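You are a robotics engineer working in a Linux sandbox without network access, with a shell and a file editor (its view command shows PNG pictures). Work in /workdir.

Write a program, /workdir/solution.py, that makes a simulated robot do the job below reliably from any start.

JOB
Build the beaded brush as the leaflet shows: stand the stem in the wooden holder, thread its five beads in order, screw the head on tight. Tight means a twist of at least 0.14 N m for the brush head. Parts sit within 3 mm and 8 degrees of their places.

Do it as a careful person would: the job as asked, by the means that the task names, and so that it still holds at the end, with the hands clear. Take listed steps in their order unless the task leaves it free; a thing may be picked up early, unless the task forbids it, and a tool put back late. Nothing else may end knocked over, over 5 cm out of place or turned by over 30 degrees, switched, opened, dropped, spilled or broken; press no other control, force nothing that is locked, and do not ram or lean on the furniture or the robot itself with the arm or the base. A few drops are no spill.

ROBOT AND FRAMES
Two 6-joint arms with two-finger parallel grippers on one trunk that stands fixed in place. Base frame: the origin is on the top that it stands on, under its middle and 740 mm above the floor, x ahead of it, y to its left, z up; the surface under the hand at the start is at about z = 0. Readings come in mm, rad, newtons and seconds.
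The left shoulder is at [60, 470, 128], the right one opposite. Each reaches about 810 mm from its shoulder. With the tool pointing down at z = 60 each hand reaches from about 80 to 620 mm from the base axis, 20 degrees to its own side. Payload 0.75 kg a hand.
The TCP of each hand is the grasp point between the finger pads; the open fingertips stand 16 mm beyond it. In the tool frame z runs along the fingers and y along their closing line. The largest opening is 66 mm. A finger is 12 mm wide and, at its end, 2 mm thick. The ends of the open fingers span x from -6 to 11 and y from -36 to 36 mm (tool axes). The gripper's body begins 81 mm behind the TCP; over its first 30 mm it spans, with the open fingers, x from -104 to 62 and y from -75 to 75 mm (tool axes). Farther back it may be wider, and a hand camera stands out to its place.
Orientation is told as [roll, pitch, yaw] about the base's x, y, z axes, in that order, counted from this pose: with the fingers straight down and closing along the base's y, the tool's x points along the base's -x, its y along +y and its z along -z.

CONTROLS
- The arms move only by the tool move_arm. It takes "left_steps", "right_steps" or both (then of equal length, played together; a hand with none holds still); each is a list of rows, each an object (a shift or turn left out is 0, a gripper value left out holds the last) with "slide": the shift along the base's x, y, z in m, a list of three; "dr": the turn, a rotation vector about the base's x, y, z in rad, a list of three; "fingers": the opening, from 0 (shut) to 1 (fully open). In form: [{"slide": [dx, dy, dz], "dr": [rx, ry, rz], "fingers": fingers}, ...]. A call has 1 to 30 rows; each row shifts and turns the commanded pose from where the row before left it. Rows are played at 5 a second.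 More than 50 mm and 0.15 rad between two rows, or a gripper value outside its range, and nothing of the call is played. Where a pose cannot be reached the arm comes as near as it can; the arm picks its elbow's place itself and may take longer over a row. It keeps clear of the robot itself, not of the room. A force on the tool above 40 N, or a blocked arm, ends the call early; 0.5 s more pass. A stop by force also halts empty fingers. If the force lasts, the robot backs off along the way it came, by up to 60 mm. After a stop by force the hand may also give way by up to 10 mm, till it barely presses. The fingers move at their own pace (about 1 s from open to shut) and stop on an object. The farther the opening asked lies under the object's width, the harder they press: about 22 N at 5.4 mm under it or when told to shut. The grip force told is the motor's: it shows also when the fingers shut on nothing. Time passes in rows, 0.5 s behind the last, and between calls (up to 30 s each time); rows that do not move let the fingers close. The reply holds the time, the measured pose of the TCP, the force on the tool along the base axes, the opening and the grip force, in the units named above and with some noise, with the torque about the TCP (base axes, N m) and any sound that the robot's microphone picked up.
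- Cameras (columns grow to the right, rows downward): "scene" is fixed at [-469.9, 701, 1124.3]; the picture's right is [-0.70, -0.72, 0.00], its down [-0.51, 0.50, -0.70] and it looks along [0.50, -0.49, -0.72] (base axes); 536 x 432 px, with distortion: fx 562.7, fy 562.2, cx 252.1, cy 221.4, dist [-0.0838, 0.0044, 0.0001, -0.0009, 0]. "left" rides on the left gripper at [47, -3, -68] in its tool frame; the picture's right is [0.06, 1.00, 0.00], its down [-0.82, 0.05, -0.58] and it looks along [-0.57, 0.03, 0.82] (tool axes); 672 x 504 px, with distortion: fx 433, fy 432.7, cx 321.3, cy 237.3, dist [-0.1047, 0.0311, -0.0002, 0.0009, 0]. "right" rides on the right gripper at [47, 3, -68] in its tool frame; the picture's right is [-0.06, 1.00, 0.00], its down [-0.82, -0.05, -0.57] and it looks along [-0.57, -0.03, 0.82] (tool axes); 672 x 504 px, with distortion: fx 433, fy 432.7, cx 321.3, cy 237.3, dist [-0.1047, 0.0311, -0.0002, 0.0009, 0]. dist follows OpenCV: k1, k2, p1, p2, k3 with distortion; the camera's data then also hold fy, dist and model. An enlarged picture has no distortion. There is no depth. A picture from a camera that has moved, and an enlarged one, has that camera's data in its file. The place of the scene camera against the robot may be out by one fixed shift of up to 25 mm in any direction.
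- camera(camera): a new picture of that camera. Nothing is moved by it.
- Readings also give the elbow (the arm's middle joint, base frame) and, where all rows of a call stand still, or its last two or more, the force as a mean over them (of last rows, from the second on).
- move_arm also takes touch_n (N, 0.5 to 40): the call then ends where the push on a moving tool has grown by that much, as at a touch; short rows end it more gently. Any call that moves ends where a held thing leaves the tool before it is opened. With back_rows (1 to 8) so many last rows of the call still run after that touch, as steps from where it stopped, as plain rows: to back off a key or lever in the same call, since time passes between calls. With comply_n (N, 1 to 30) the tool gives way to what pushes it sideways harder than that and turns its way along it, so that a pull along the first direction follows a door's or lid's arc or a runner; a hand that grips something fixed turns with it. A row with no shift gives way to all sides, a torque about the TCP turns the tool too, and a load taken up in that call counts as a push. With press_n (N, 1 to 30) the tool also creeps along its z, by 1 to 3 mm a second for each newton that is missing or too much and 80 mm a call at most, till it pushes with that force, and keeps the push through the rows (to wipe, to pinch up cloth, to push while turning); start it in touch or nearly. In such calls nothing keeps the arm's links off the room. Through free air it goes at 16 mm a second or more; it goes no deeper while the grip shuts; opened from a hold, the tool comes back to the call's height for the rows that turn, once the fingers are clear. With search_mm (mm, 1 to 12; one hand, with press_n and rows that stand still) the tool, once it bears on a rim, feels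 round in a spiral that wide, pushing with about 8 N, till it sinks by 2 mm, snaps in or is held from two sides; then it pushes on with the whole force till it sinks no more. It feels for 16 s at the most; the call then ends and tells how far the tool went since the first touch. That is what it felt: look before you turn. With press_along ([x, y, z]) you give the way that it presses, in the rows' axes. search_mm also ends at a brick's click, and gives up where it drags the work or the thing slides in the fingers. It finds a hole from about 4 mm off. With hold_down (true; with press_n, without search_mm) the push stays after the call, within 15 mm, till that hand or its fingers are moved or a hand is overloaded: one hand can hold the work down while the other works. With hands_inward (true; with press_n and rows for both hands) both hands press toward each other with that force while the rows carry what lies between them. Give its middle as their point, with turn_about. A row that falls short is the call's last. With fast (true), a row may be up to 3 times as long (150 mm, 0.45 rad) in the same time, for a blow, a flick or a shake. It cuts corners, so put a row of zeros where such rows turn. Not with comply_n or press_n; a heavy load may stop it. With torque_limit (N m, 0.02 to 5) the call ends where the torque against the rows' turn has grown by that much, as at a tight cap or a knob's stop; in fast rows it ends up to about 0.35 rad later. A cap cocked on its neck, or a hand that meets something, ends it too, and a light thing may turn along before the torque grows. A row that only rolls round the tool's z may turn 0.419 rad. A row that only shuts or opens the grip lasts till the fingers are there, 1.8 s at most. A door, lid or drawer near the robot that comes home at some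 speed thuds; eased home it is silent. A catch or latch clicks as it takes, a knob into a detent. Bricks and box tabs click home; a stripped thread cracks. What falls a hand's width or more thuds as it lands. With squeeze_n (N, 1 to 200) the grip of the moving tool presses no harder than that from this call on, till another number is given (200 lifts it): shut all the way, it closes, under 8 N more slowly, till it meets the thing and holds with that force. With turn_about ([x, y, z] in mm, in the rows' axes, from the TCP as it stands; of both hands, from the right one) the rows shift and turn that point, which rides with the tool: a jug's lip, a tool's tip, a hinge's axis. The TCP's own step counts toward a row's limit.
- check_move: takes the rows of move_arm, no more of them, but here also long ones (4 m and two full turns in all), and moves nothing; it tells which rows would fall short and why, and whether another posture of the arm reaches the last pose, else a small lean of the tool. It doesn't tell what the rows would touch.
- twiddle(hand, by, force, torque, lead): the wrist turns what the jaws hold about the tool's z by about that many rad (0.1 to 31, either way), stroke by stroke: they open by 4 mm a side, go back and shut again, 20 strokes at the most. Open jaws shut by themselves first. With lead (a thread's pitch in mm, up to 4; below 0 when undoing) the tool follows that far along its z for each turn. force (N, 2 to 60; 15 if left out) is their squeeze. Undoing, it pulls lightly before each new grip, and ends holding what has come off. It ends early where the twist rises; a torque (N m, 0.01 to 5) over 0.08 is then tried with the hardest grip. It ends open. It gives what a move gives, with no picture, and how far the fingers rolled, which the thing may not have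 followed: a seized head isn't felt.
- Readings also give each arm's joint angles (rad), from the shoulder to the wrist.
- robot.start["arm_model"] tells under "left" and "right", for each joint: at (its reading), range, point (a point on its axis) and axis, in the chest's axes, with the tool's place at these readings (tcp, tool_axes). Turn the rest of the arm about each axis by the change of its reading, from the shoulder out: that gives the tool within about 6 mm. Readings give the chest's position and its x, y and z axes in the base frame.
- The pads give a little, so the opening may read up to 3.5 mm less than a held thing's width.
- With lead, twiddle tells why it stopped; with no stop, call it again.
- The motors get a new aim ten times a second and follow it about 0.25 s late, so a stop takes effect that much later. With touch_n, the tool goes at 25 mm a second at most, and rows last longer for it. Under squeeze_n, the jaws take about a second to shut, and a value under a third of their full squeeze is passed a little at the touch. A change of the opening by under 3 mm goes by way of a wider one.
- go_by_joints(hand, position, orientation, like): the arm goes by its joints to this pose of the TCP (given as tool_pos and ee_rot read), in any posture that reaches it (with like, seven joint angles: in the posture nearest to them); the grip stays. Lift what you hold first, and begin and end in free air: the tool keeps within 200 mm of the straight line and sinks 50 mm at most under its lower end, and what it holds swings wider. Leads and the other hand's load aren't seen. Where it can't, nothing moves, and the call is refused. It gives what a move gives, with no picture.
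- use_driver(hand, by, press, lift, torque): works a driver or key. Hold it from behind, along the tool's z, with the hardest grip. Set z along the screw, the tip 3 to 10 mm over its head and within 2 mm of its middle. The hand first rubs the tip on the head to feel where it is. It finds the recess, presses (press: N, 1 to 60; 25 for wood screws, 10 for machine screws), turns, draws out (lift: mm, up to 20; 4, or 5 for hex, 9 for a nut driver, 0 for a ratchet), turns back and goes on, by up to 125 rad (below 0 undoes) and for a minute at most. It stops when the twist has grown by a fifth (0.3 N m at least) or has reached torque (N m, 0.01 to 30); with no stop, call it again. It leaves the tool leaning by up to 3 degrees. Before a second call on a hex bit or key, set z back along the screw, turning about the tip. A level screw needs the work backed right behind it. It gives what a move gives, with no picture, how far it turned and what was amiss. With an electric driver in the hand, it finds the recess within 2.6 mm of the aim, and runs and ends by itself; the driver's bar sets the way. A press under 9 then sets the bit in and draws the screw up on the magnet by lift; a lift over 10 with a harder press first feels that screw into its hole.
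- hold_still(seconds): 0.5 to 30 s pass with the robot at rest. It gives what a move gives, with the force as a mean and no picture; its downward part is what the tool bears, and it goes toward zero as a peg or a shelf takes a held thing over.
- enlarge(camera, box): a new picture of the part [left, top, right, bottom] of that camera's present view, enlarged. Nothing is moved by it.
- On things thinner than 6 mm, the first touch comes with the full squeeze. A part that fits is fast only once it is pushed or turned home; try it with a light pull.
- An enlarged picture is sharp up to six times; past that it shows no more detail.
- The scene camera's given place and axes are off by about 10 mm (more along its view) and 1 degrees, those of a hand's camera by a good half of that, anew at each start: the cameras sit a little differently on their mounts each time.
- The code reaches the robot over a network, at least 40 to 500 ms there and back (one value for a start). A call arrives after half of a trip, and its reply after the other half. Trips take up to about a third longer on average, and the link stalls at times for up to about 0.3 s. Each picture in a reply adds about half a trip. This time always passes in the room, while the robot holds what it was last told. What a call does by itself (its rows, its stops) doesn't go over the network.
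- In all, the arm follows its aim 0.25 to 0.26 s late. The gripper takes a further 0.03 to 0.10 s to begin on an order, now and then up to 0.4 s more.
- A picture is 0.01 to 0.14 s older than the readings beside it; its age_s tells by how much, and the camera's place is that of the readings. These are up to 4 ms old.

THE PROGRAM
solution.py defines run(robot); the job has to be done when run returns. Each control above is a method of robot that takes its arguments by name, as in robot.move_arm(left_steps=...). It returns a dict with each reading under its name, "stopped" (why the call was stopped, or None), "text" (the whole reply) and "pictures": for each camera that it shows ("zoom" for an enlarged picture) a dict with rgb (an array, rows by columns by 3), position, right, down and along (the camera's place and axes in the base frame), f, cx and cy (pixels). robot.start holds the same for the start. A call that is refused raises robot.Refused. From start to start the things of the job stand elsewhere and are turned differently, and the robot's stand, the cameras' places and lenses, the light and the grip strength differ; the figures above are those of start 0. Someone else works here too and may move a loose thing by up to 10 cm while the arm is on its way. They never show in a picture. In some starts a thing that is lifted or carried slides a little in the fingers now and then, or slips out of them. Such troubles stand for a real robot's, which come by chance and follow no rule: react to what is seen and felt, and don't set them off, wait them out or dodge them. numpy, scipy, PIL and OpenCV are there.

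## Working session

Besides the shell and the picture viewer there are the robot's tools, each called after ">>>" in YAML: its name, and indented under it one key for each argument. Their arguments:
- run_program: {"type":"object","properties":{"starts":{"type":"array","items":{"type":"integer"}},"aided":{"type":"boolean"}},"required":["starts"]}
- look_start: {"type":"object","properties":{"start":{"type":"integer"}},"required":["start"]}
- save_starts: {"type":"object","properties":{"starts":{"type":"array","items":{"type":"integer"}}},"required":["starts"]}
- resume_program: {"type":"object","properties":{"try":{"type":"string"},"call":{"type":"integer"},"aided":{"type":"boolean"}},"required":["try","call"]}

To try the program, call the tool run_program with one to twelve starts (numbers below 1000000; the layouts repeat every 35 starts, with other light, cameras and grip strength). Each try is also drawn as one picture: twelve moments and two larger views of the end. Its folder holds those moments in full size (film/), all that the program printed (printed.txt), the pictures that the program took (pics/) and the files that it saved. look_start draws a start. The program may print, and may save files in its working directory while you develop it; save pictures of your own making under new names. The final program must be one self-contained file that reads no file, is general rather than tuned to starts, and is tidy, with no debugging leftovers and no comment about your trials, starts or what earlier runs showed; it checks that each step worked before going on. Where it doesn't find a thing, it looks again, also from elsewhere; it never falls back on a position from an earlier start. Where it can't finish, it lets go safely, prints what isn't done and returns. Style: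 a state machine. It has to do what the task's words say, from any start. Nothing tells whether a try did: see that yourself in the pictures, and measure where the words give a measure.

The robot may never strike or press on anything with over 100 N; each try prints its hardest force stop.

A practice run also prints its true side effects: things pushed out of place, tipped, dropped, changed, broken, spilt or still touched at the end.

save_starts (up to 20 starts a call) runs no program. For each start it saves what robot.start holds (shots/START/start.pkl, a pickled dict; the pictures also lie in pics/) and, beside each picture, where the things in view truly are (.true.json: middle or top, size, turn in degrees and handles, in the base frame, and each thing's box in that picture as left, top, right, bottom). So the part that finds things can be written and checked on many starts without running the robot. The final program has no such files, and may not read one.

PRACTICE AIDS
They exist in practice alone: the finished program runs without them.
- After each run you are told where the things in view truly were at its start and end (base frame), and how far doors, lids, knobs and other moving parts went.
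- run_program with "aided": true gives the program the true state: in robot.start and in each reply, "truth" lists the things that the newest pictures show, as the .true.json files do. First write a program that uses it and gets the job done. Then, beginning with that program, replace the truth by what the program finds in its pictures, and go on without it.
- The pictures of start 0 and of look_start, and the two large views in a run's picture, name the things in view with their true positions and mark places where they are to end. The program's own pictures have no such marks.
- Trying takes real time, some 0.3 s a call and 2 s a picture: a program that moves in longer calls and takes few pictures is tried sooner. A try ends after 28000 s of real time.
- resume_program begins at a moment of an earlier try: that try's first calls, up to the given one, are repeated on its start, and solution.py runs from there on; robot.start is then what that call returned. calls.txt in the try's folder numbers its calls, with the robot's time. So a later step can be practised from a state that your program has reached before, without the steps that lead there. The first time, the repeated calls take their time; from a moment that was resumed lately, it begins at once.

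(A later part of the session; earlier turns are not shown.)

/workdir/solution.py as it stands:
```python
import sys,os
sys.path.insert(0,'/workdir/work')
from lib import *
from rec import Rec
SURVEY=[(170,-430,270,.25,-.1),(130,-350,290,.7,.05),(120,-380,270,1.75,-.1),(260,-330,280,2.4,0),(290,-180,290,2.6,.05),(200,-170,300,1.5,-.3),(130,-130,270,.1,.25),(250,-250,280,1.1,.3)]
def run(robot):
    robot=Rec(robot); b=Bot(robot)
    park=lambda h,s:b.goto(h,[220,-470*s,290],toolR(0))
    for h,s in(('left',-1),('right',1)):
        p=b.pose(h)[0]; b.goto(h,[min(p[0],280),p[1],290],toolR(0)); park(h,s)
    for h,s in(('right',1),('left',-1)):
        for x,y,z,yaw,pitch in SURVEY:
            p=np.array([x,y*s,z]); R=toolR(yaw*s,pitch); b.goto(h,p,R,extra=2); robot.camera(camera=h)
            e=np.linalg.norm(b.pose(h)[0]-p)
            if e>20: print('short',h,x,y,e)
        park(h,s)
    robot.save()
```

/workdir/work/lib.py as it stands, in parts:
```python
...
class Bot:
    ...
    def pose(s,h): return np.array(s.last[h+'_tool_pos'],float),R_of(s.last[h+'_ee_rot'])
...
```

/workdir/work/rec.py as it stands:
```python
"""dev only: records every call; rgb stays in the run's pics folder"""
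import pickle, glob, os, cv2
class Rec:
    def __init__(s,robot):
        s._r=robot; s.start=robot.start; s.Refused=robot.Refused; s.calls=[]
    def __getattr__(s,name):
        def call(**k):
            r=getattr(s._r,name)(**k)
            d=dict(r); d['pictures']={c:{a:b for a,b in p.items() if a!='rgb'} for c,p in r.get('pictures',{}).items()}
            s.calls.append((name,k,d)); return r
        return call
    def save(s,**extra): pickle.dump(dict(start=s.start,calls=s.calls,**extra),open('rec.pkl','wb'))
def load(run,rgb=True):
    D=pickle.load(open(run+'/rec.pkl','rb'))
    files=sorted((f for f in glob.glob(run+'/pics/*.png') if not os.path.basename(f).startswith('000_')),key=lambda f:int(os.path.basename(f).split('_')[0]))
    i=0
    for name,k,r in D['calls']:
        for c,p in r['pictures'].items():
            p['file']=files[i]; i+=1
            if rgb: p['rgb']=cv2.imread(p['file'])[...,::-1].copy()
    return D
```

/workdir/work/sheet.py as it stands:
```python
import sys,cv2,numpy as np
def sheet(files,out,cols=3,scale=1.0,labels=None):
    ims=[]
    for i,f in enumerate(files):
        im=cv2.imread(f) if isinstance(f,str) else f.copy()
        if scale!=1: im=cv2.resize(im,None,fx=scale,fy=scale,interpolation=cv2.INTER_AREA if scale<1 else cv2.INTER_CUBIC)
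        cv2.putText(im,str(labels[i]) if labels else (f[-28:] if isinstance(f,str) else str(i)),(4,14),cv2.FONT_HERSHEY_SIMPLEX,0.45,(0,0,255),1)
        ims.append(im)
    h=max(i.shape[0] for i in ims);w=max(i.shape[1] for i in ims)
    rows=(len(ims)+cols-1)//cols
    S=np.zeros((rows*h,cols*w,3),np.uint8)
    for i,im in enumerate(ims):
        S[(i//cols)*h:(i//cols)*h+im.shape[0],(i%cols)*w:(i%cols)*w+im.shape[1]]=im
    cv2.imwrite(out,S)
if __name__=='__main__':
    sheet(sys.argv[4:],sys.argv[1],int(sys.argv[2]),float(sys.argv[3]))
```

>>> run_program:
  starts: [0,4,11,12,17,19,23,25,27,29,32,33]
  aided: true

```text
start 0: the program ran to its end; ended at 63 s after 38 calls; force stops 0; side effects: none; picture: runs/011_start0/film.png
truly, at the start (base frame, mm): brush stem middle [240.0, -150.0, 68.0], turned -80.0 degrees; teal bead middle [246.0, -65.0, 9.0], turned 41.0 degrees; white bead middle [50.0, 209.0, 7.0], turned 92.0 degrees; pink bead middle [78.0, -111.0, 10.0], turned -174.0 degrees; gold bead middle [143.0, -29.0, 11.0], turned -158.0 degrees; purple bead middle [106.0, -172.0, 9.0], turned 105.0 degrees; brush head middle [174.0, -338.0, 35.0], turned 41.0 degrees; parts board middle [246.0, -180.0, 12.0], turned -80.0 degrees; leaflet middle [449.0, -47.0, 133.0], turned -83.0 degrees; orange bead middle [195.0, 210.0, 19.0], turned -90.0 degrees; black bead middle [145.0, 185.0, 17.0], turned -90.0 degrees; parts board middle [170.0, 160.0, 9.0], turned -90.0 degrees
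truly, at the end (base frame, mm): brush stem middle [240.0, -150.0, 68.0], turned -80.0 degrees; teal bead middle [246.0, -65.0, 9.0], turned 41.0 degrees; white bead middle [50.0, 209.0, 7.0], turned 92.0 degrees; pink bead middle [78.0, -111.0, 10.0], turned -174.0 degrees; gold bead middle [143.0, -29.0, 11.0], turned -158.0 degrees; purple bead middle [106.0, -172.0, 9.0], turned 105.0 degrees; brush head middle [174.0, -338.0, 35.0], turned 41.0 degrees; orange bead middle [195.0, 210.0, 19.0], turned -90.0 degrees; black bead middle [145.0, 185.0, 17.0], turned -90.0 degrees; parts board middle [246.0, -180.0, 12.0], turned -80.0 degrees; parts board middle [170.0, 160.0, 9.0], turned -90.0 degrees

start 4: the program ran to its end; ended at 61 s after 38 calls; force stops 0; side effects: none; picture: runs/011_start4/film.png
truly, at the start (base frame, mm): brush stem middle [128.0, -296.0, 68.0], turned -90.0 degrees; teal bead middle [256.0, 165.0, 19.0], turned 17.0 degrees; white bead middle [54.0, -168.0, 7.0], turned 108.0 degrees; pink bead middle [126.0, 85.0, 10.0], turned -11.0 degrees; gold bead middle [278.0, -93.0, 6.0], turned 49.0 degrees; purple bead middle [310.0, -144.0, 9.0], turned 143.0 degrees; brush head middle [114.0, -199.0, 35.0], turned 113.0 degrees; parts board middle [128.0, -326.0, 12.0], turned -90.0 degrees; orange bead middle [286.0, 133.0, 19.0], turned -113.0 degrees; black bead middle [231.0, 130.0, 17.0], turned -113.0 degrees; leaflet middle [472.0, -83.0, 133.0], turned -87.0 degrees; parts board middle [244.0, 97.0, 9.0], turned -113.0 degrees
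truly, at the end (base frame, mm): brush stem middle [128.0, -296.0, 68.0], turned -90.0 degrees; teal bead middle [256.0, 165.0, 19.0], turned 17.0 degrees; white bead middle [54.0, -168.0, 7.0], turned 108.0 degrees; pink bead middle [126.0, 85.0, 10.0], turned -11.0 degrees; gold bead middle [278.0, -93.0, 6.0], turned 49.0 degrees; purple bead middle [310.0, -144.0, 9.0], turned 143.0 degrees; brush head middle [114.0, -199.0, 35.0], turned 113.0 degrees; black bead middle [231.0, 130.0, 17.0], turned -113.0 degrees; orange bead middle [286.0, 133.0, 19.0], turned -113.0 degrees

start 11: the program ran to its end; ended at 56 s after 38 calls; force stops 0; side effects: none; picture: runs/011_start11/film.png
truly, at the start (base frame, mm): brush stem middle [237.0, 6.0, 68.0], turned -56.0 degrees; teal bead middle [209.0, 120.0, 9.0], turned -5.0 degrees; white bead middle [200.0, 380.0, 7.0], turned 119.0 degrees; pink bead middle [250.0, 196.0, 10.0], turned -47.0 degrees; gold bead middle [366.0, -37.0, 6.0], turned 55.0 degrees; brush head middle [151.0, -20.0, 35.0], turned 63.0 degrees; parts board middle [253.0, -19.0, 12.0], turned -56.0 degrees; leaflet middle [574.0, 63.0, 133.0], turned -100.0 degrees; orange bead middle [171.0, 305.0, 19.0], turned -105.0 degrees; parts board middle [134.0, 263.0, 9.0], turned -105.0 degrees
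truly, at the end (base frame, mm): brush stem middle [237.0, 6.0, 68.0], turned -56.0 degrees; teal bead middle [209.0, 120.0, 9.0], turned -5.0 degrees; white bead middle [200.0, 380.0, 7.0], turned 119.0 degrees; pink bead middle [250.0, 196.0, 10.0], turned -47.0 degrees; gold bead middle [366.0, -37.0, 6.0], turned 55.0 degrees; brush head middle [151.0, -20.0, 35.0], turned 63.0 degrees; orange bead middle [171.0, 305.0, 19.0], turned -105.0 degrees; parts board middle [134.0, 263.0, 9.0], turned -105.0 degrees

start 12: the program ran to its end; ended at 54 s after 38 calls; force stops 0; side effects: none; picture: runs/011_start12/film.png
truly, at the start (base frame, mm): brush stem middle [106.0, -268.0, 68.0], turned -125.0 degrees; teal bead middle [98.0, -130.0, 9.0], turned 75.0 degrees; white bead middle [227.0, -231.0, 7.0], turned 22.0 degrees; pink bead middle [316.0, 175.0, 10.0], turned -176.0 degrees; gold bead middle [85.0, 260.0, 6.0], turned 127.0 degrees; purple bead middle [74.0, -65.0, 9.0], turned 127.0 degrees; brush head middle [216.0, -38.0, 35.0], turned -75.0 degrees; leaflet middle [372.0, -68.0, 133.0], turned -89.0 degrees; parts board middle [170.0, 110.0, 9.0], turned -90.0 degrees; orange bead middle [195.0, 160.0, 19.0], turned -90.0 degrees; black bead middle [145.0, 135.0, 17.0], turned -90.0 degrees; parts board middle [89.0, -292.0, 12.0], turned -125.0 degrees
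truly, at the end (base frame, mm): brush stem middle [106.0, -268.0, 68.0], turned -125.0 degrees; teal bead middle [98.0, -130.0, 9.0], turned 75.0 degrees; white bead middle [227.0, -231.0, 7.0], turned 22.0 degrees; pink bead middle [316.0, 175.0, 10.0], turned -176.0 degrees; purple bead middle [74.0, -65.0, 9.0], turned 127.0 degrees; brush head middle [216.0, -38.0, 35.0], turned -75.0 degrees; parts board middle [89.0, -292.0, 12.0], turned -125.0 degrees; orange bead middle [195.0, 160.0, 19.0], turned -90.0 degrees; black bead middle [145.0, 135.0, 17.0], turned -90.0 degrees

start 17: the program ran to its end; ended at 53 s after 38 calls; force stops 0; side effects: none; picture: runs/011_start17/film.png
truly, at the start (base frame, mm): brush stem middle [296.0, -217.0, 68.0], turned -87.0 degrees; teal bead middle [209.0, -230.0, 9.0], turned -31.0 degrees; white bead middle [153.0, -91.0, 7.0], turned -16.0 degrees; pink bead middle [317.0, -146.0, 11.0], turned 97.0 degrees; gold bead middle [187.0, -24.0, 6.0], turned 120.0 degrees; purple bead middle [163.0, 166.0, 9.0], turned -19.0 degrees; brush head middle [301.0, -406.0, 35.0], turned -131.0 degrees; parts board middle [297.0, -247.0, 12.0], turned -87.0 degrees; orange bead middle [295.0, 160.0, 19.0], turned -90.0 degrees; black bead middle [245.0, 135.0, 17.0], turned -90.0 degrees
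truly, at the end (base frame, mm): brush stem middle [296.0, -217.0, 68.0], turned -87.0 degrees; teal bead middle [209.0, -230.0, 9.0], turned -31.0 degrees; white bead middle [153.0, -91.0, 7.0], turned -16.0 degrees; pink bead middle [317.0, -146.0, 11.0], turned 97.0 degrees; gold bead middle [187.0, -24.0, 6.0], turned 120.0 degrees; purple bead middle [163.0, 166.0, 9.0], turned -19.0 degrees; brush head middle [301.0, -406.0, 35.0], turned -131.0 degrees; parts board middle [297.0, -247.0, 12.0], turned -87.0 degrees; orange bead middle [295.0, 160.0, 19.0], turned -90.0 degrees; black bead middle [245.0, 135.0, 17.0], turned -90.0 degrees

start 19: the program ran to its end; ended at 73 s after 38 calls; force stops 0; side effects: none; picture: runs/011_start19/film.png
truly, at the start (base frame, mm): brush stem middle [186.0, -290.0, 68.0], turned -76.0 degrees; teal bead middle [29.0, -185.0, 9.0], turned 41.0 degrees; white bead middle [365.0, 84.0, 7.0], turned 69.0 degrees; pink bead middle [-9.0, 91.0, 10.0], turned 110.0 degrees; gold bead middle [239.0, -23.0, 6.0], turned 62.0 degrees; purple bead middle [221.0, 243.0, 9.0], turned 154.0 degrees; brush head middle [110.0, -140.0, 35.0], turned -31.0 degrees; leaflet middle [393.0, -182.0, 133.0], turned -94.0 degrees; parts board middle [170.0, 110.0, 9.0], turned -90.0 degrees; orange bead middle [195.0, 160.0, 19.0], turned -90.0 degrees; black bead middle [145.0, 135.0, 17.0], turned -90.0 degrees; parts board middle [194.0, -319.0, 12.0], turned -76.0 degrees
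truly, at the end (base frame, mm): brush stem middle [186.0, -290.0, 68.0], turned -76.0 degrees; teal bead middle [29.0, -185.0, 9.0], turned 41.0 degrees; white bead middle [365.0, 84.0, 7.0], turned 69.0 degrees; pink bead middle [-9.0, 91.0, 10.0], turned 110.0 degrees; gold bead middle [239.0, -23.0, 6.0], turned 62.0 degrees; purple bead middle [221.0, 243.0, 9.0], turned 154.0 degrees; brush head middle [110.0, -140.0, 35.0], turned -31.0 degrees; parts board middle [194.0, -319.0, 12.0], turned -76.0 degrees; leaflet middle [393.0, -182.0, 133.0], turned -94.0 degrees; orange bead middle [195.0, 160.0, 19.0], turned -90.0 degrees; black bead middle [145.0, 135.0, 17.0], turned -90.0 degrees

start 23: the program ran to its end; ended at 66 s after 38 calls; force stops 0; side effects: none; picture: runs/011_start23/film.png
truly, at the start (base frame, mm): brush stem middle [236.0, -270.0, 68.0], turned -69.0 degrees; teal bead middle [142.0, 2.0, 9.0], turned -103.0 degrees; white bead middle [341.0, -99.0, 7.0], turned -95.0 degrees; pink bead middle [294.0, -4.0, 10.0], turned -84.0 degrees; gold bead middle [165.0, 221.0, 6.0], turned 67.0 degrees; purple bead middle [334.0, -159.0, 9.0], turned -91.0 degrees; brush head middle [134.0, -294.0, 15.0], turned -76.0 degrees; parts board middle [270.0, 110.0, 9.0], turned -90.0 degrees; black bead middle [245.0, 135.0, 17.0], turned -90.0 degrees; orange bead middle [295.0, 160.0, 19.0], turned -90.0 degrees; leaflet middle [518.0, -42.0, 133.0], turned -83.0 degrees; parts board middle [247.0, -298.0, 12.0], turned -69.0 degrees
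truly, at the end (base frame, mm): brush stem middle [236.0, -270.0, 68.0], turned -69.0 degrees; teal bead middle [142.0, 2.0, 9.0], turned -103.0 degrees; white bead middle [341.0, -99.0, 7.0], turned -95.0 degrees; pink bead middle [294.0, -4.0, 10.0], turned -84.0 degrees; gold bead middle [165.0, 221.0, 6.0], turned 67.0 degrees; purple bead middle [334.0, -159.0, 9.0], turned -91.0 degrees; brush head middle [134.0, -294.0, 15.0], turned -76.0 degrees; parts board middle [247.0, -298.0, 12.0], turned -69.0 degrees; orange bead middle [295.0, 160.0, 19.0], turned -90.0 degrees; black bead middle [245.0, 135.0, 17.0], turned -90.0 degrees

start 25: the program ran to its end; ended at 63 s after 38 calls; force stops 0; side effects: none; picture: runs/011_start25/film.png
truly, at the start (base frame, mm): brush stem middle [231.0, -239.0, 68.0], turned -67.0 degrees; teal bead middle [470.0, 90.0, 9.0], turned 109.0 degrees; white bead middle [339.0, -32.0, 7.0], turned 76.0 degrees; pink bead middle [110.0, -43.0, 10.0], turned -133.0 degrees; gold bead middle [410.0, -220.0, 6.0], turned 127.0 degrees; purple bead middle [183.0, -153.0, 9.0], turned 111.0 degrees; brush head middle [230.0, -35.0, 35.0], turned -170.0 degrees; parts board middle [270.0, 110.0, 9.0], turned -90.0 degrees; black bead middle [245.0, 135.0, 17.0], turned -90.0 degrees; orange bead middle [295.0, 160.0, 19.0], turned -90.0 degrees; parts board middle [243.0, -267.0, 12.0], turned -67.0 degrees; leaflet middle [563.0, -167.0, 133.0], turned -84.0 degrees
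truly, at the end (base frame, mm): brush stem middle [231.0, -239.0, 68.0], turned -67.0 degrees; teal bead middle [470.0, 90.0, 9.0], turned 109.0 degrees; white bead middle [339.0, -32.0, 7.0], turned 76.0 degrees; pink bead middle [110.0, -43.0, 10.0], turned -133.0 degrees; gold bead middle [410.0, -220.0, 6.0], turned 127.0 degrees; purple bead middle [183.0, -153.0, 9.0], turned 111.0 degrees; brush head middle [230.0, -35.0, 35.0], turned -170.0 degrees; parts board middle [243.0, -267.0, 12.0], turned -67.0 degrees; orange bead middle [295.0, 160.0, 19.0], turned -90.0 degrees; black bead middle [245.0, 135.0, 17.0], turned -90.0 degrees

start 27: the program ran to its end; ended at 70 s after 38 calls; force stops 0; side effects: none; picture: runs/011_start27/film.png
truly, at the start (base frame, mm): brush stem middle [173.0, -285.0, 68.0], turned -122.0 degrees; teal bead middle [263.0, 27.0, 9.0], turned -57.0 degrees; white bead middle [292.0, -73.0, 7.0], turned -75.0 degrees; pink bead middle [254.0, 114.0, 10.0], turned -71.0 degrees; gold bead middle [236.0, -151.0, 6.0], turned 81.0 degrees; purple bead middle [9.0, -99.0, 9.0], turned 50.0 degrees; brush head middle [168.0, -17.0, 18.0], turned 4.0 degrees; parts board middle [170.0, 110.0, 9.0], turned -90.0 degrees; orange bead middle [195.0, 160.0, 19.0], turned -90.0 degrees; black bead middle [145.0, 135.0, 17.0], turned -90.0 degrees; leaflet middle [449.0, -217.0, 133.0], turned -94.0 degrees; parts board middle [157.0, -310.0, 12.0], turned -122.0 degrees
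truly, at the end (base frame, mm): brush stem middle [173.0, -285.0, 68.0], turned -122.0 degrees; teal bead middle [263.0, 27.0, 9.0], turned -57.0 degrees; white bead middle [292.0, -73.0, 7.0], turned -75.0 degrees; pink bead middle [254.0, 114.0, 10.0], turned -71.0 degrees; gold bead middle [236.0, -151.0, 6.0], turned 81.0 degrees; purple bead middle [9.0, -99.0, 9.0], turned 50.0 degrees; brush head middle [168.0, -17.0, 18.0], turned 4.0 degrees; parts board middle [157.0, -310.0, 12.0], turned -122.0 degrees; leaflet middle [449.0, -217.0, 133.0], turned -94.0 degrees; orange bead middle [195.0, 160.0, 19.0], turned -90.0 degrees; black bead middle [145.0, 135.0, 17.0], turned -90.0 degrees

start 29: the program ran to its end; ended at 66 s after 38 calls; force stops 0; side effects: none; picture: runs/011_start29/film.png
truly, at the start (base frame, mm): brush stem middle [59.0, -159.0, 68.0], turned -68.0 degrees; teal bead middle [262.0, 14.0, 9.0], turned 117.0 degrees; white bead middle [8.0, 179.0, 7.0], turned 0.0 degrees; pink bead middle [-23.0, 105.0, 10.0], turned -116.0 degrees; gold bead middle [73.0, 141.0, 6.0], turned -85.0 degrees; purple bead middle [92.0, 67.0, 9.0], turned -76.0 degrees; brush head middle [243.0, -127.0, 35.0], turned -78.0 degrees; leaflet middle [433.0, -121.0, 133.0], turned -93.0 degrees; orange bead middle [195.0, 260.0, 19.0], turned -90.0 degrees; parts board middle [170.0, 210.0, 9.0], turned -90.0 degrees; black bead middle [145.0, 235.0, 17.0], turned -90.0 degrees; parts board middle [70.0, -187.0, 12.0], turned -68.0 degrees
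truly, at the end (base frame, mm): brush stem middle [59.0, -159.0, 68.0], turned -68.0 degrees; teal bead middle [262.0, 14.0, 9.0], turned 117.0 degrees; white bead middle [8.0, 179.0, 7.0], turned 0.0 degrees; pink bead middle [-23.0, 105.0, 10.0], turned -116.0 degrees; gold bead middle [73.0, 141.0, 6.0], turned -85.0 degrees; purple bead middle [92.0, 67.0, 9.0], turned -76.0 degrees; brush head middle [243.0, -127.0, 35.0], turned -78.0 degrees; orange bead middle [195.0, 260.0, 19.0], turned -90.0 degrees; black bead middle [145.0, 235.0, 17.0], turned -90.0 degrees; parts board middle [170.0, 210.0, 9.0], turned -90.0 degrees; parts board middle [70.0, -187.0, 12.0], turned -68.0 degrees

start 32: the program ran to its end; ended at 52 s after 38 calls; force stops 0; side effects: none; picture: runs/011_start32/film.png
truly, at the start (base frame, mm): brush stem middle [457.0, -211.0, 68.0], turned -118.0 degrees; teal bead middle [395.0, -105.0, 9.0], turned 43.0 degrees; white bead middle [312.0, -196.0, 7.0], turned -8.0 degrees; pink bead middle [479.0, -59.0, 10.0], turned 96.0 degrees; gold bead middle [162.0, -59.0, 6.0], turned 174.0 degrees; purple bead middle [424.0, 29.0, 9.0], turned 102.0 degrees; brush head middle [281.0, -145.0, 35.0], turned 34.0 degrees; orange bead middle [345.0, 160.0, 19.0], turned -90.0 degrees; parts board middle [443.0, -237.0, 12.0], turned -118.0 degrees; black bead middle [295.0, 135.0, 17.0], turned -90.0 degrees; parts board middle [320.0, 110.0, 9.0], turned -90.0 degrees
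truly, at the end (base frame, mm): brush stem middle [457.0, -211.0, 68.0], turned -118.0 degrees; teal bead middle [395.0, -105.0, 9.0], turned 43.0 degrees; white bead middle [312.0, -196.0, 7.0], turned -8.0 degrees; pink bead middle [479.0, -59.0, 10.0], turned 96.0 degrees; gold bead middle [162.0, -59.0, 6.0], turned 174.0 degrees; purple bead middle [424.0, 29.0, 9.0], turned 102.0 degrees; brush head middle [281.0, -145.0, 35.0], turned 34.0 degrees; parts board middle [443.0, -237.0, 12.0], turned -118.0 degrees; orange bead middle [345.0, 160.0, 19.0], turned -90.0 degrees; black bead middle [295.0, 135.0, 17.0], turned -90.0 degrees

start 33: the program ran to its end; ended at 57 s after 38 calls; force stops 0; side effects: none; picture: runs/011_start33/film.png
truly, at the start (base frame, mm): brush stem middle [228.0, -294.0, 68.0], turned -91.0 degrees; teal bead middle [20.0, 224.0, 9.0], turned 30.0 degrees; white bead middle [259.0, -215.0, 7.0], turned 122.0 degrees; gold bead middle [194.0, 290.0, 6.0], turned -72.0 degrees; purple bead middle [271.0, 56.0, 9.0], turned 29.0 degrees; brush head middle [65.0, -28.0, 15.0], turned 138.0 degrees; leaflet middle [474.0, -88.0, 133.0], turned -98.0 degrees; parts board middle [170.0, 110.0, 9.0], turned -90.0 degrees; orange bead middle [195.0, 160.0, 19.0], turned -90.0 degrees; black bead middle [145.0, 135.0, 17.0], turned -90.0 degrees; parts board middle [227.0, -324.0, 12.0], turned -91.0 degrees
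truly, at the end (base frame, mm): brush stem middle [228.0, -294.0, 68.0], turned -91.0 degrees; teal bead middle [20.0, 224.0, 9.0], turned 30.0 degrees; white bead middle [259.0, -215.0, 7.0], turned 122.0 degrees; gold bead middle [194.0, 290.0, 6.0], turned -72.0 degrees; purple bead middle [271.0, 56.0, 9.0], turned 29.0 degrees; brush head middle [65.0, -28.0, 15.0], turned 138.0 degrees; parts board middle [227.0, -324.0, 12.0], turned -91.0 degrees; orange bead middle [195.0, 160.0, 19.0], turned -90.0 degrees; black bead middle [145.0, 135.0, 17.0], turned -90.0 degrees
```

```bash
cd /workdir; python3 work/sheet.py work/s0.png 4 0.6 $(ls runs/011_start33/pics/*.png | grep -v 000_)
```

```text
(no output)
```

View /workdir/work/s0.png

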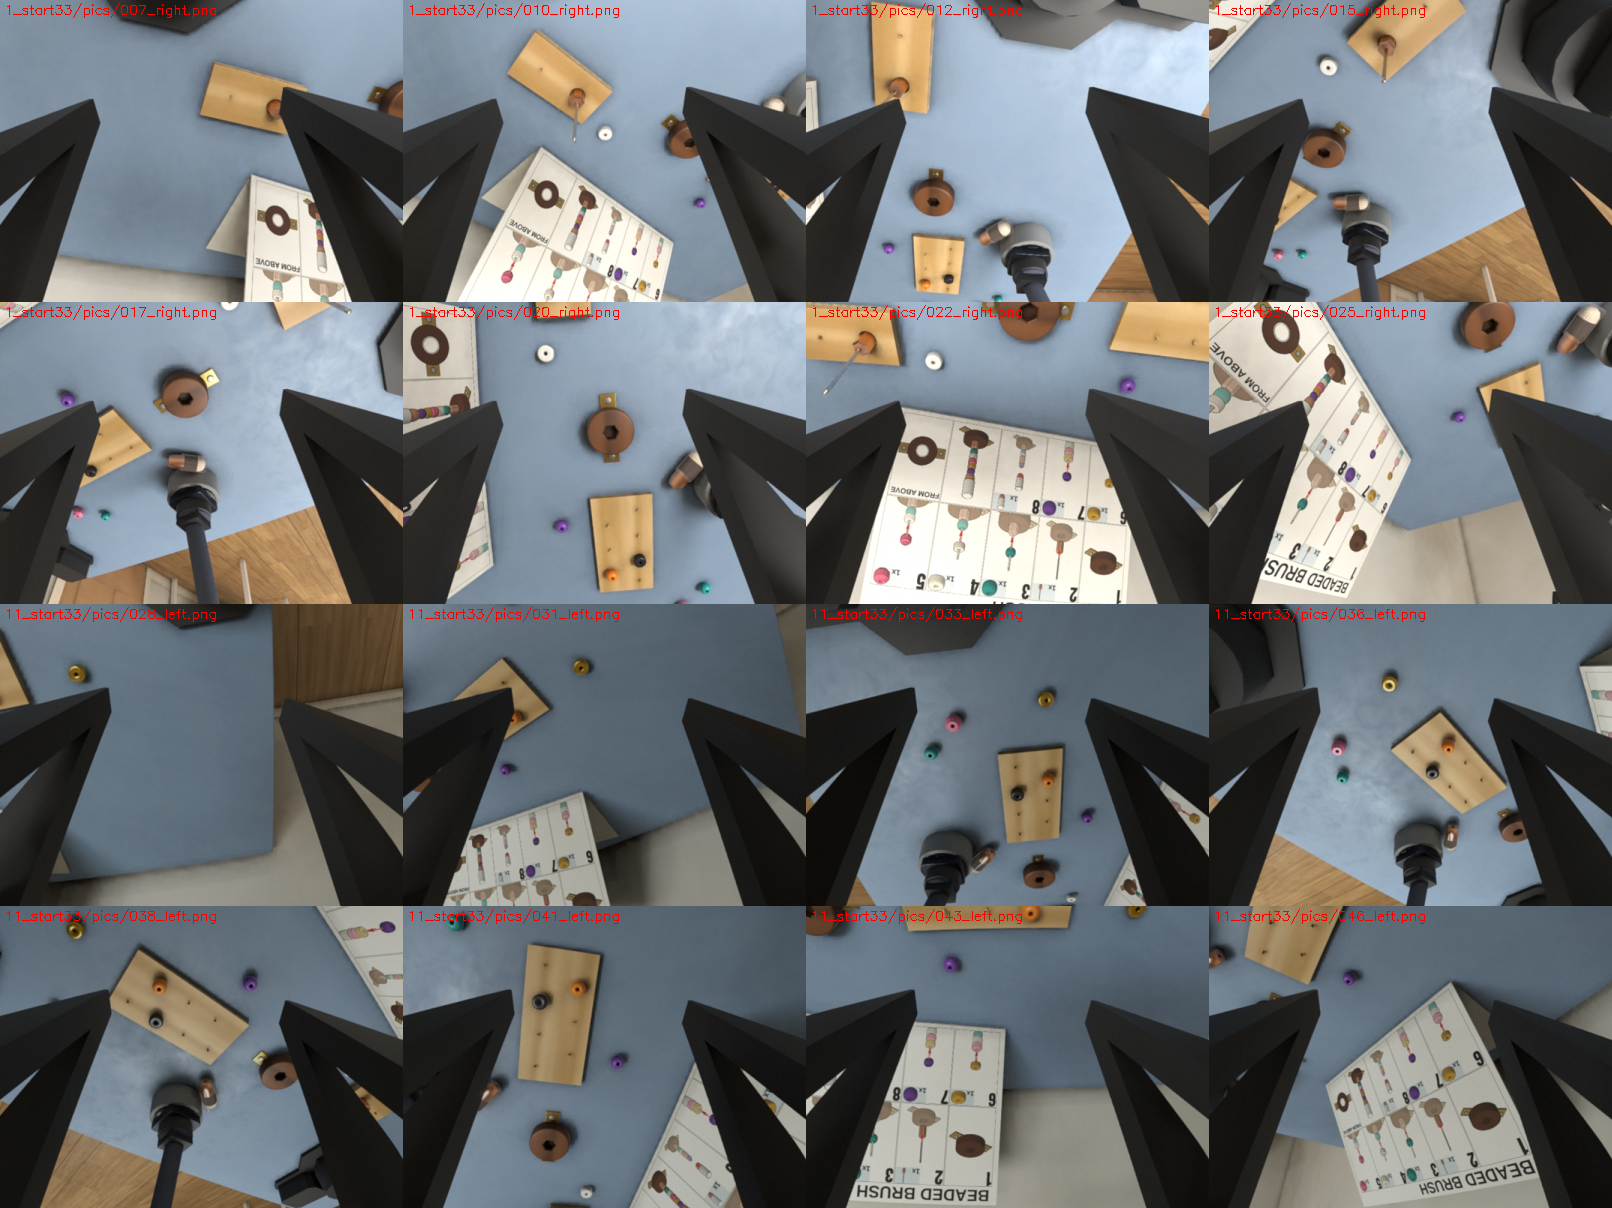

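```bash
cd /workdir/work; cat > col.py <<'E'
from pnp import *
from rec import load
import glob
np.set_printoptions(suppress=True,linewidth=200,precision=2)
for run in sorted(glob.glob('../runs/011_*')):
    D=load(run); out={}
    for n,k,r in D['calls']:
        for c,p in r['pictures'].items():
            im=p['rgb'][::4,::4].reshape(-1,3).astype(float)+1; m=(im[:,2]>im[:,0]*1.08)&(im[:,1]>im[:,0])&(im[:,2]>im[:,1])&(im[:,1]>60)
            t=np.median(im[m],0); out.setdefault(c,[]).append([*np.median(im[m]/im[m][:,1:2],0)[[0,2]],t[1],m.mean()])
    print(run[-7:],*[f"{c} mean {np.mean(v,0)} sd {np.std(v,0)}" for c,v in out.items()])
E
python3 col.py
```

```text
_start0 right mean [  0.89   1.1  145.75   0.44] sd [ 0.01  0.01 18.64  0.11] left mean [  0.93   1.07 151.     0.45] sd [ 0.01  0.01 25.74  0.08]
start11 right mean [  0.89   1.11 159.     0.52] sd [ 0.01  0.   13.16  0.08] left mean [  0.89   1.11 151.38   0.46] sd [0.01 0.   8.57 0.08]
start12 right mean [  0.91   1.07 142.     0.38] sd [0.01 0.01 7.63 0.14] left mean [  0.9    1.06 156.38   0.41] sd [ 0.01  0.   16.79  0.11]
start17 right mean [  0.94   1.03 140.38   0.36] sd [0.   0.   6.93 0.1 ] left mean [nan nan nan  0.] sd [nan nan nan  0.]
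start19 right mean [  0.87   1.17 136.44   0.37] sd [ 0.01  0.01 12.79  0.1 ] left mean [  0.93   1.11 138.25   0.46] sd [0.01 0.01 8.7  0.08]
start23 right mean [nan nan nan  0.] sd [nan nan nan  0.] left mean [  0.88   1.15 131.94   0.48] sd [0.01 0.01 7.88 0.08]
start25 right mean [  0.9    1.12 141.38   0.49] sd [ 0.    0.   12.54  0.1 ] left mean [  0.84   1.15 134.88   0.52] sd [0.01 0.01 9.53 0.09]
start27 right mean [  0.9    1.08 136.75   0.41] sd [ 0.    0.   10.05  0.1 ] left mean [  0.89   1.08 135.5    0.48] sd [0.01 0.   8.08 0.07]
start29 right mean [  0.93   1.03 170.12   0.33] sd [ 0.    0.   19.16  0.08] left mean [  0.93   1.02 150.62   0.29] sd [ 0.    0.   13.79  0.06]
start32 right mean [  0.9    1.09 183.     0.52] sd [ 0.01  0.   24.02  0.09] left mean [  0.91   1.08 161.     0.53] sd [ 0.01  0.01 18.34  0.08]
start33 right mean [  0.89   1.11 162.     0.45] sd [ 0.    0.   14.06  0.11] left mean [  0.87   1.11 111.62   0.46] sd [0.01 0.01 8.38 0.08]
_start4 right mean [  0.91   1.08 151.5    0.45] sd [ 0.    0.   11.46  0.11] left mean [  0.89   1.09 156.75   0.47] sd [ 0.01  0.   12.57  0.1 ]
numpy/_core/fromnumeric.py:3860: RuntimeWarning: Mean of empty slice.
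  return _methods._mean(a, axis=axis, dtype=dtype,
numpy/_core/_methods.py:136: RuntimeWarning: invalid value encountered in divide
  ret = um.true_divide(
```

```bash
cd /workdir; python3 work/sheet.py work/s0.png 4 0.55 $(for s in 17 23 29 32; do ls runs/011_start$s/pics/*right.png | sed -n '3p;7p'; ls runs/011_start$s/pics/*left.png | sed -n '6p;7p'; done); python3 - <<'E'
import pickle,numpy as np
for s in range(40):
    d=pickle.load(open(f'shots/{s}/start.pkl','rb'))
    o=[]
    for h in('left','right'):
        im=d['pictures'][h]['rgb'][:90].reshape(-1,3).astype(float)+1; t=np.median(im,0); o.append('%.2f %.2f %3d'%(t[0]/t[1],t[2]/t[1],t[1]))
    print(s,' | '.join(o),end='   ||   ' if s%3<2 else '\n')
E
```

```text
0 0.92 1.08 137 | 0.90 1.10 147   ||   1 0.87 1.14 162 | 0.90 1.10 156   ||   2 0.91 1.08 168 | 0.89 1.09 164
3 0.90 1.09 125 | 0.92 1.05 147   ||   4 0.87 1.11 134 | 0.91 1.08 152   ||   5 0.87 1.09 118 | 0.89 1.05 132
6 0.92 1.06 128 | 0.91 1.07 132   ||   7 0.89 1.07 152 | 0.87 1.10 174   ||   8 0.87 1.13 126 | 0.92 1.10 136
9 0.96 0.72 126 | 0.92 1.09 165   ||   10 0.95 1.05 131 | 0.95 1.05 155   ||   11 0.88 1.12 138 | 0.88 1.11 148
12 1.04 0.90 180 | 0.91 1.07 121   ||   13 0.91 1.10 156 | 0.89 1.09 127   ||   14 0.90 1.07 163 | 0.90 1.06 154
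15 0.94 1.08 142 | 0.96 1.06 154   ||   16 0.90 1.14 102 | 0.90 1.10 144   ||   17 0.98 1.02 118 | 0.94 1.03 140
18 0.92 1.10 165 | 0.91 1.10 165   ||   19 0.92 1.12 129 | 1.02 0.97 187   ||   20 0.95 0.80 131 | 0.96 1.07 142
21 0.83 1.12 129 | 0.88 1.08 134   ||   22 0.95 1.04 160 | 0.91 1.07 135   ||   23 0.94 0.75 136 | 1.07 1.02 121
24 0.88 1.10 180 | 0.88 1.04 162   ||   25 0.88 0.80 146 | 0.89 1.13 135   ||   26 0.94 1.10 156 | 0.94 1.06 159
27 0.89 1.08 143 | 0.89 1.07 150   ||   28 0.89 1.13 149 | 0.90 1.12 155   ||   29 0.93 1.03 158 | 1.05 0.90 223
30 0.91 1.12 126 | 0.88 1.13 133   ||   31 0.92 1.06 201 | 0.93 1.02 176   ||   32 0.90 1.08 151 | 0.90 1.08 181
33 0.87 1.12 105 | 0.89 1.12 156   ||   34 0.88 1.11 133 | 0.90 1.07 145   ||   35 0.90 1.12 126 | 0.98 1.04 134
36 0.89 1.10 145 | 0.86 1.12 155   ||   37 0.85 1.19 137 | 0.88 1.15 164   ||   38 0.96 1.06 146 | 0.92 1.07 142
39 0.88 1.16 137 | 0.91 1.07 127   ||   
```

View /workdir/work/s0.png

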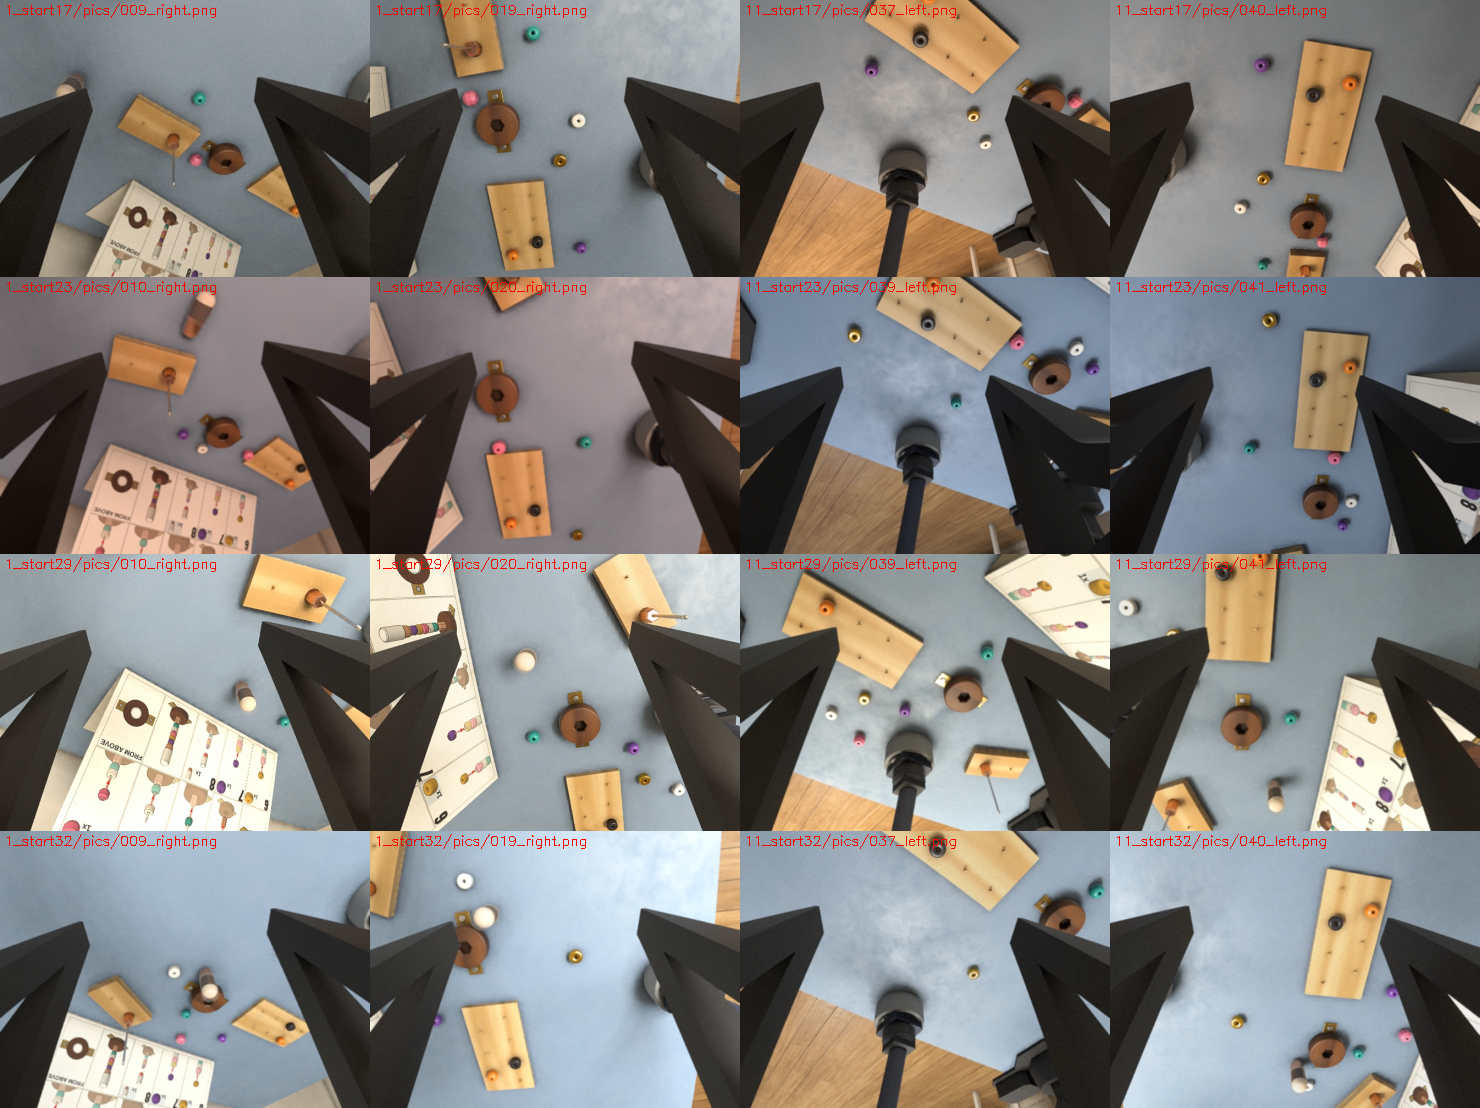

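```bash
cd /workdir; cat > src/b_kin.py <<'E'
# --------------------------------------------------------------------------
# Geometry and kinematics
# --------------------------------------------------------------------------

def unit(v):
    v = np.asarray(v, float)
    return v / np.maximum(norm(v, axis=-1, keepdims=True), 1e-12)


def turn(vector):
    """Rotation matrix of a rotation vector."""
    return cv2.Rodrigues(np.asarray(vector, float))[0]


def turn_vector(matrix):
    return Rotation.from_matrix(matrix).as_rotvec()


def turn_onto(a, b):
    """The smallest rotation that takes the direction a to b."""
    axis = np.cross(a, b)
    if norm(axis) < 1e-9:
        return np.eye(3) if np.dot(a, b) > 0 else turn(np.pi * unit(np.cross(a, [0.6, 0.8, 0.1])))
    return turn(unit(axis) * np.arctan2(norm(axis), np.dot(a, b)))


def angle_between(a, b):
    return np.arctan2(norm(np.cross(a, b)), np.dot(a, b))


def wrap(angle, period=2 * np.pi):
    return (angle + period / 2) % period - period / 2


def about(axis, angle):
    """Rotation about the x (0), y (1) or z (2) axis; angle may be an array."""
    angle = np.asarray(angle, float)
    i, j = (axis + 1) % 3, (axis + 2) % 3
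    R = np.zeros(angle.shape + (3, 3))
    R[..., axis, axis] = 1
    R[..., i, i] = R[..., j, j] = np.cos(angle)
    R[..., j, i] = np.sin(angle)
    R[..., i, j] = -np.sin(angle)
    return R


def hand_axes(yaw, pitch=0.0):
    """Tool axes: the camera looks towards yaw; pitch swings the fingers that way."""
    return about(2, yaw) @ about(1, -pitch) @ FINGERS_DOWN


class Pose:
    """A frame: axes R (as columns) and origin p."""

    def __init__(self, R, p):
        self.R, self.p = np.array(R, float), np.array(p, float)

    def __matmul__(self, other):
        return Pose(self.R @ other.R, self.place(other.p))

    def place(self, points):
        return np.asarray(points, float) @ self.R.T + self.p

    def local(self, points):
        return (np.asarray(points, float) - self.p) @ self.R

    def inverse(self):
        return Pose(self.R.T, -self.p @ self.R)

    def moved(self, shift):
        return Pose(self.R, self.p + shift)

    @property
    def axis(self):
        return self.R[:, 2]


def forward(hand, q):
    """Tool axes, TCP, wrist and elbow for joint angles q[..., 6]."""
    s, q = SIDE[hand], np.asarray(q, float)
    R = about(2, s * q[..., 0]) @ about(1, q[..., 1])
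    elbow = SHOULDER[hand] + R @ UPPER_ARM
    R = R @ about(1, q[..., 2])
    wrist = elbow + FOREARM * R[..., 2]
    R = R @ about(2, s * q[..., 3]) @ about(1, q[..., 4]) @ about(2, s * q[..., 5])
    return R, wrist + WRIST_TO_TCP * R[..., 2], wrist, elbow


def inverse(hand, pose):
    """Joint angles (elbow up) for a tool pose; None where it is too far."""
    s = SIDE[hand]
    w = pose.p - WRIST_TO_TCP * pose.axis - SHOULDER[hand]
    upper, offset = norm(UPPER_ARM), np.arctan2(UPPER_ARM[0], UPPER_ARM[2])
    cosine = (w @ w - upper ** 2 - FOREARM ** 2) / (2 * upper * FOREARM)
    if abs(cosine) > 1:
        return None
    bend, waist = np.arccos(cosine), np.arctan2(w[1], w[0])
    lean = (np.arctan2(np.hypot(w[0], w[1]), w[2])
            - np.arctan2(FOREARM * np.sin(bend), upper + FOREARM * cosine))
    M = (about(2, waist) @ about(1, lean + bend)).T @ pose.R
    return np.array([s * waist, lean - offset, bend + offset, s * np.arctan2(M[1, 2], M[0, 2]),
                     np.arccos(np.clip(M[2, 2], -1, 1)), s * np.arctan2(M[2, 1], -M[2, 0])])


def jacobian(hand, q):
    """Shift of the TCP (rows 0-2) and turn of the tool (rows 3-5) per joint."""
    R, p = forward(hand, np.vstack([q, q + 1e-5 * np.eye(6)]))[:2]
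    return np.vstack([(p[1:] - p[0]).T, turn_vector(R[1:] @ R[0].T).T]) / 1e-5


def closest_point(origins, directions):
    """The point nearest to a bundle of rays, and its largest distance from them."""
    across = np.eye(3) - directions[:, :, None] * directions[:, None, :]
    point = np.linalg.solve(across.sum(0) + 1e-9 * np.eye(3), np.einsum("nij,nj->i", across, origins))
    return point, norm(np.einsum("nij,nj->ni", across, point - origins), axis=1).max()
E
cat > src/a_head.py <<'E'
"""Build the beaded brush."""

import cv2
import numpy as np
from numpy.linalg import norm
from scipy.optimize import least_squares
from scipy.spatial.transform import Rotation

UP = np.array([0.0, 0.0, 1.0])
HANDS = ("right", "left")
SIDE = {"right": 1, "left": -1}
SHOULDER = {"right": np.array([60.0, -470.0, 128.0]), "left": np.array([60.0, 470.0, 128.0])}
UPPER_ARM = np.array([59.55, 0.0, 300.0])
FOREARM = 300.0
WRIST_TO_TCP = 199.7
FINGERS_DOWN = np.diag([-1.0, 1.0, -1.0])
TABLE_COLOUR = np.array([0.80, 1.0, 1.22])
E
cat > src/c_view.py <<'E'
# --------------------------------------------------------------------------
# Cameras
# --------------------------------------------------------------------------

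class Rig:
    """What turns one arm's joint readings into true poses of its tool and camera.

    errors: six joint offsets, the shift of the arm's base, and the turn and the
    shift of the camera on its mount.
    """

    SPREAD = np.array([0.03] * 3 + [0.06] * 3 + [8.0] * 3 + [0.01] * 3 + [8.0] * 3)

    def __init__(self, hand, start):
        self.hand = hand
        self.errors = np.zeros(15)
        self.gains = np.ones(3)
        tool = Pose(np.array(start["arm_model"][hand]["tool_axes"]).T, start[hand + "_tool_pos"])
        self.told_mount = tool.inverse() @ self.told_camera(start["pictures"][hand])
        self.lens = start["pictures"][hand]

    @staticmethod
    def told_camera(picture):
        axes = np.column_stack([picture["right"], picture["down"], picture["along"]])
        return Pose(Rotation.from_matrix(axes).as_matrix(), picture["position"])

    def mount(self, errors=None):
        e = self.errors if errors is None else errors
        return Pose(turn(e[9:12]) @ self.told_mount.R, self.told_mount.p + e[12:15])

    def tool(self, q):
        R, p = forward(self.hand, q + self.errors[:6])[:2]
        return Pose(R, p + self.errors[6:9])

    def joints(self, pose):
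        """The readings at which the tool truly has this pose, or None."""
        q = inverse(self.hand, pose.moved(-self.errors[6:9]))
        return None if q is None else q - self.errors[:6]

    def cameras(self, q, errors):
        """Axes and places of the camera for many readings at once."""
        R, p = forward(self.hand, q + errors[:6])[:2]
        mount = self.mount(errors)
        return R @ mount.R, p + errors[6:9] + R @ mount.p

    def balance(self, pictures):
        """Set the colour gains so that the commonest colour, the table's, is its true blue."""
        rgb = np.concatenate([cv2.blur(p["rgb"], (5, 5))[::6, ::6].reshape(-1, 3) for p in pictures])
        rgb = rgb[rgb.min(1) > 50].astype(float)
        chroma = np.log(rgb[:, [0, 2]] / rgb[:, 1:2])
        centre = np.median(chroma, 0)
        for radius in (0.2, 0.1, 0.06, 0.06):
            centre = np.median(chroma[norm(chroma - centre, axis=1) < radius], 0)
        level = np.median(rgb[norm(chroma - centre, axis=1) < 0.06, 1])
        self.gains = TABLE_COLOUR / np.exp([centre[0], 0, centre[1]]) / level


class View:
    """A picture of a hand's camera, free of distortion, with the arm's readings."""

    MARGIN = 20

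    def __init__(self, rig, picture, opening):
        self.rig, self.opening = rig, opening
        self.q = inverse(rig.hand, rig.told_camera(picture) @ rig.told_mount.inverse())
        self.f = picture["f"]
        self.centre = np.array([picture["cx"], picture["cy"]], float)
        self.rgb = np.asarray(picture["rgb"], np.uint8)
        if "dist" in picture:
            lens = np.array([[self.f, 0, self.centre[0]], [0, picture["fy"], self.centre[1]], [0, 0, 1]])
            self.centre += self.MARGIN
            ideal = np.array([[self.f, 0, self.centre[0]], [0, self.f, self.centre[1]], [0, 0, 1]])
            size = tuple(n + 2 * self.MARGIN for n in self.rgb.shape[1::-1])
            maps = cv2.initUndistortRectifyMap(lens, np.array(picture["dist"], float), None, ideal, size,
                                               cv2.CV_32FC1)
            self.rgb = cv2.remap(self.rgb, *maps, cv2.INTER_CUBIC)
        self.size = np.array(self.rgb.shape[1::-1])

    @property
    def tool(self):
        return self.rig.tool(self.q)

    @property
    def camera(self):
        return self.tool @ self.rig.mount()

    def image(self, blur=0.0):
        """Balanced colours; the table's green is about 1."""
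        image = self.rgb.astype(np.float32) * self.rig.gains.astype(np.float32)
        return cv2.GaussianBlur(image, (0, 0), blur) if blur else image

    def pixels(self, local):
        return self.centre + self.f * local[..., :2] / np.maximum(local[..., 2:], 1.0)

    def project(self, points):
        return self.pixels(self.camera.local(points))

    def rays(self, uv):
        xy = (np.asarray(uv, float) - self.centre) / self.f
        return unit(np.concatenate([xy, np.ones(xy.shape[:-1] + (1,))], -1)) @ self.camera.R.T

    def on_level(self, uv, z):
        """Where the rays through these pixels meet the height z."""
        eye, rays = self.camera.p, self.rays(uv)
        return eye + rays * ((z - eye[2]) / np.minimum(rays[..., 2:], -0.02))

    def scale(self, point):
        """Pixels per mm at a point."""
        return self.f / max(self.camera.local(point)[2], 1.0)

    def holds(self, uv, margin=0):
        return np.all((uv >= margin) & (uv <= self.size - 1 - margin), axis=-1)


def sample(image, uv):
    """Bilinear values of an image at the pixels uv[..., 2]; 0 outside."""
    flat = np.asarray(uv, np.float32).reshape(-1, 2)
    flat = np.clip(np.pad(flat, ((0, -len(flat) % 256), (0, 0))), -9, 9999).reshape(-1, 256, 2)
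    values = cv2.remap(image, flat, None, cv2.INTER_LINEAR)
    return values.reshape((-1,) + image.shape[2:])[:uv.size // 2].reshape(uv.shape[:-1] + image.shape[2:])
E
cat > work/build.py <<'E'
import glob,sys
def source(upto='z'):
    return '\n\n'.join(open(f).read().strip('\n')+'\n' for f in sorted(glob.glob('/workdir/src/[a-y]_*.py')) if f.split('/')[-1][0]<=upto)
if __name__=='__main__':
    s=source()
    if len(sys.argv)>1: s+='\n\n'+open(sys.argv[1]).read()
    open('/workdir/solution.py','w').write(s)
E
cat > work/S.py <<'E'
import sys; sys.path.insert(0,'/workdir/work')
import build
open('/workdir/work/_sol.py','w').write(build.source())
from _sol import *
import pickle,glob,os,time
from rec import load
from sheet import sheet
np.set_printoptions(suppress=True,linewidth=200,precision=2)
def truth(r): return {t['name']+('' if 'board' not in t['name'] else str(int(t['size'][0]))):t for t in r['truth']}
def alltruth(D):
    T=truth(D['start'])
    for n,k,r in D['calls']:
        if 'truth' in r:
            for a,b in truth(r).items(): T.setdefault(a,b)
    return T
def survey_views(D,n=8):
    rigs={h:Rig(h,D['start']) for h in HANDS}; views=[]
    for h in HANDS:
        P=[r['pictures'][h] for nm,k,r in D['calls'] if h in r['pictures']][:n]
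        rigs[h].balance(P); views+=[View(rigs[h],p,66.) for p in P]
    return rigs,views
def bgr(v,gain=140): return np.ascontiguousarray(np.clip(v.image()*gain,0,255).astype(np.uint8)[...,::-1])
E
cd work; cat > t1.py <<'E'
from S import *
# colour patches around truth (uncalibrated -> big crops), balanced
ims=[]
for run in sorted(glob.glob('../runs/011_*')):
    D=load(run); rigs,views=survey_views(D)
    print(run[-7:],rigs['right'].gains*140,rigs['left'].gains*140)
    ims.append(bgr(views[4]))
sheet(ims,'s0.png',4,0.55)
E
python3 t1.py
```

```text
_start0 [0.88 0.98 1.09] [0.78 0.91 1.04]
start11 [0.8  0.89 0.97] [0.84 0.93 1.02]
start12 [0.87 0.99 1.14] [0.82 0.92 1.06]
start17 [0.84 0.99 1.18] [0.89 1.1  1.34]
start19 [0.95 1.03 1.08] [0.88 1.03 1.13]
start23 [0.8  1.08 1.29] [0.97 1.06 1.12]
start25 [0.89 1.   1.09] [1.   1.04 1.1 ]
start27 [0.91 1.02 1.16] [0.93 1.04 1.17]
start29 [0.68 0.8  0.94] [0.78 0.91 1.09]
start32 [0.68 0.77 0.86] [0.76 0.86 0.97]
start33 [0.78 0.88 0.96] [1.17 1.27 1.4 ]
_start4 [0.82 0.93 1.05] [0.81 0.9  1.  ]
```

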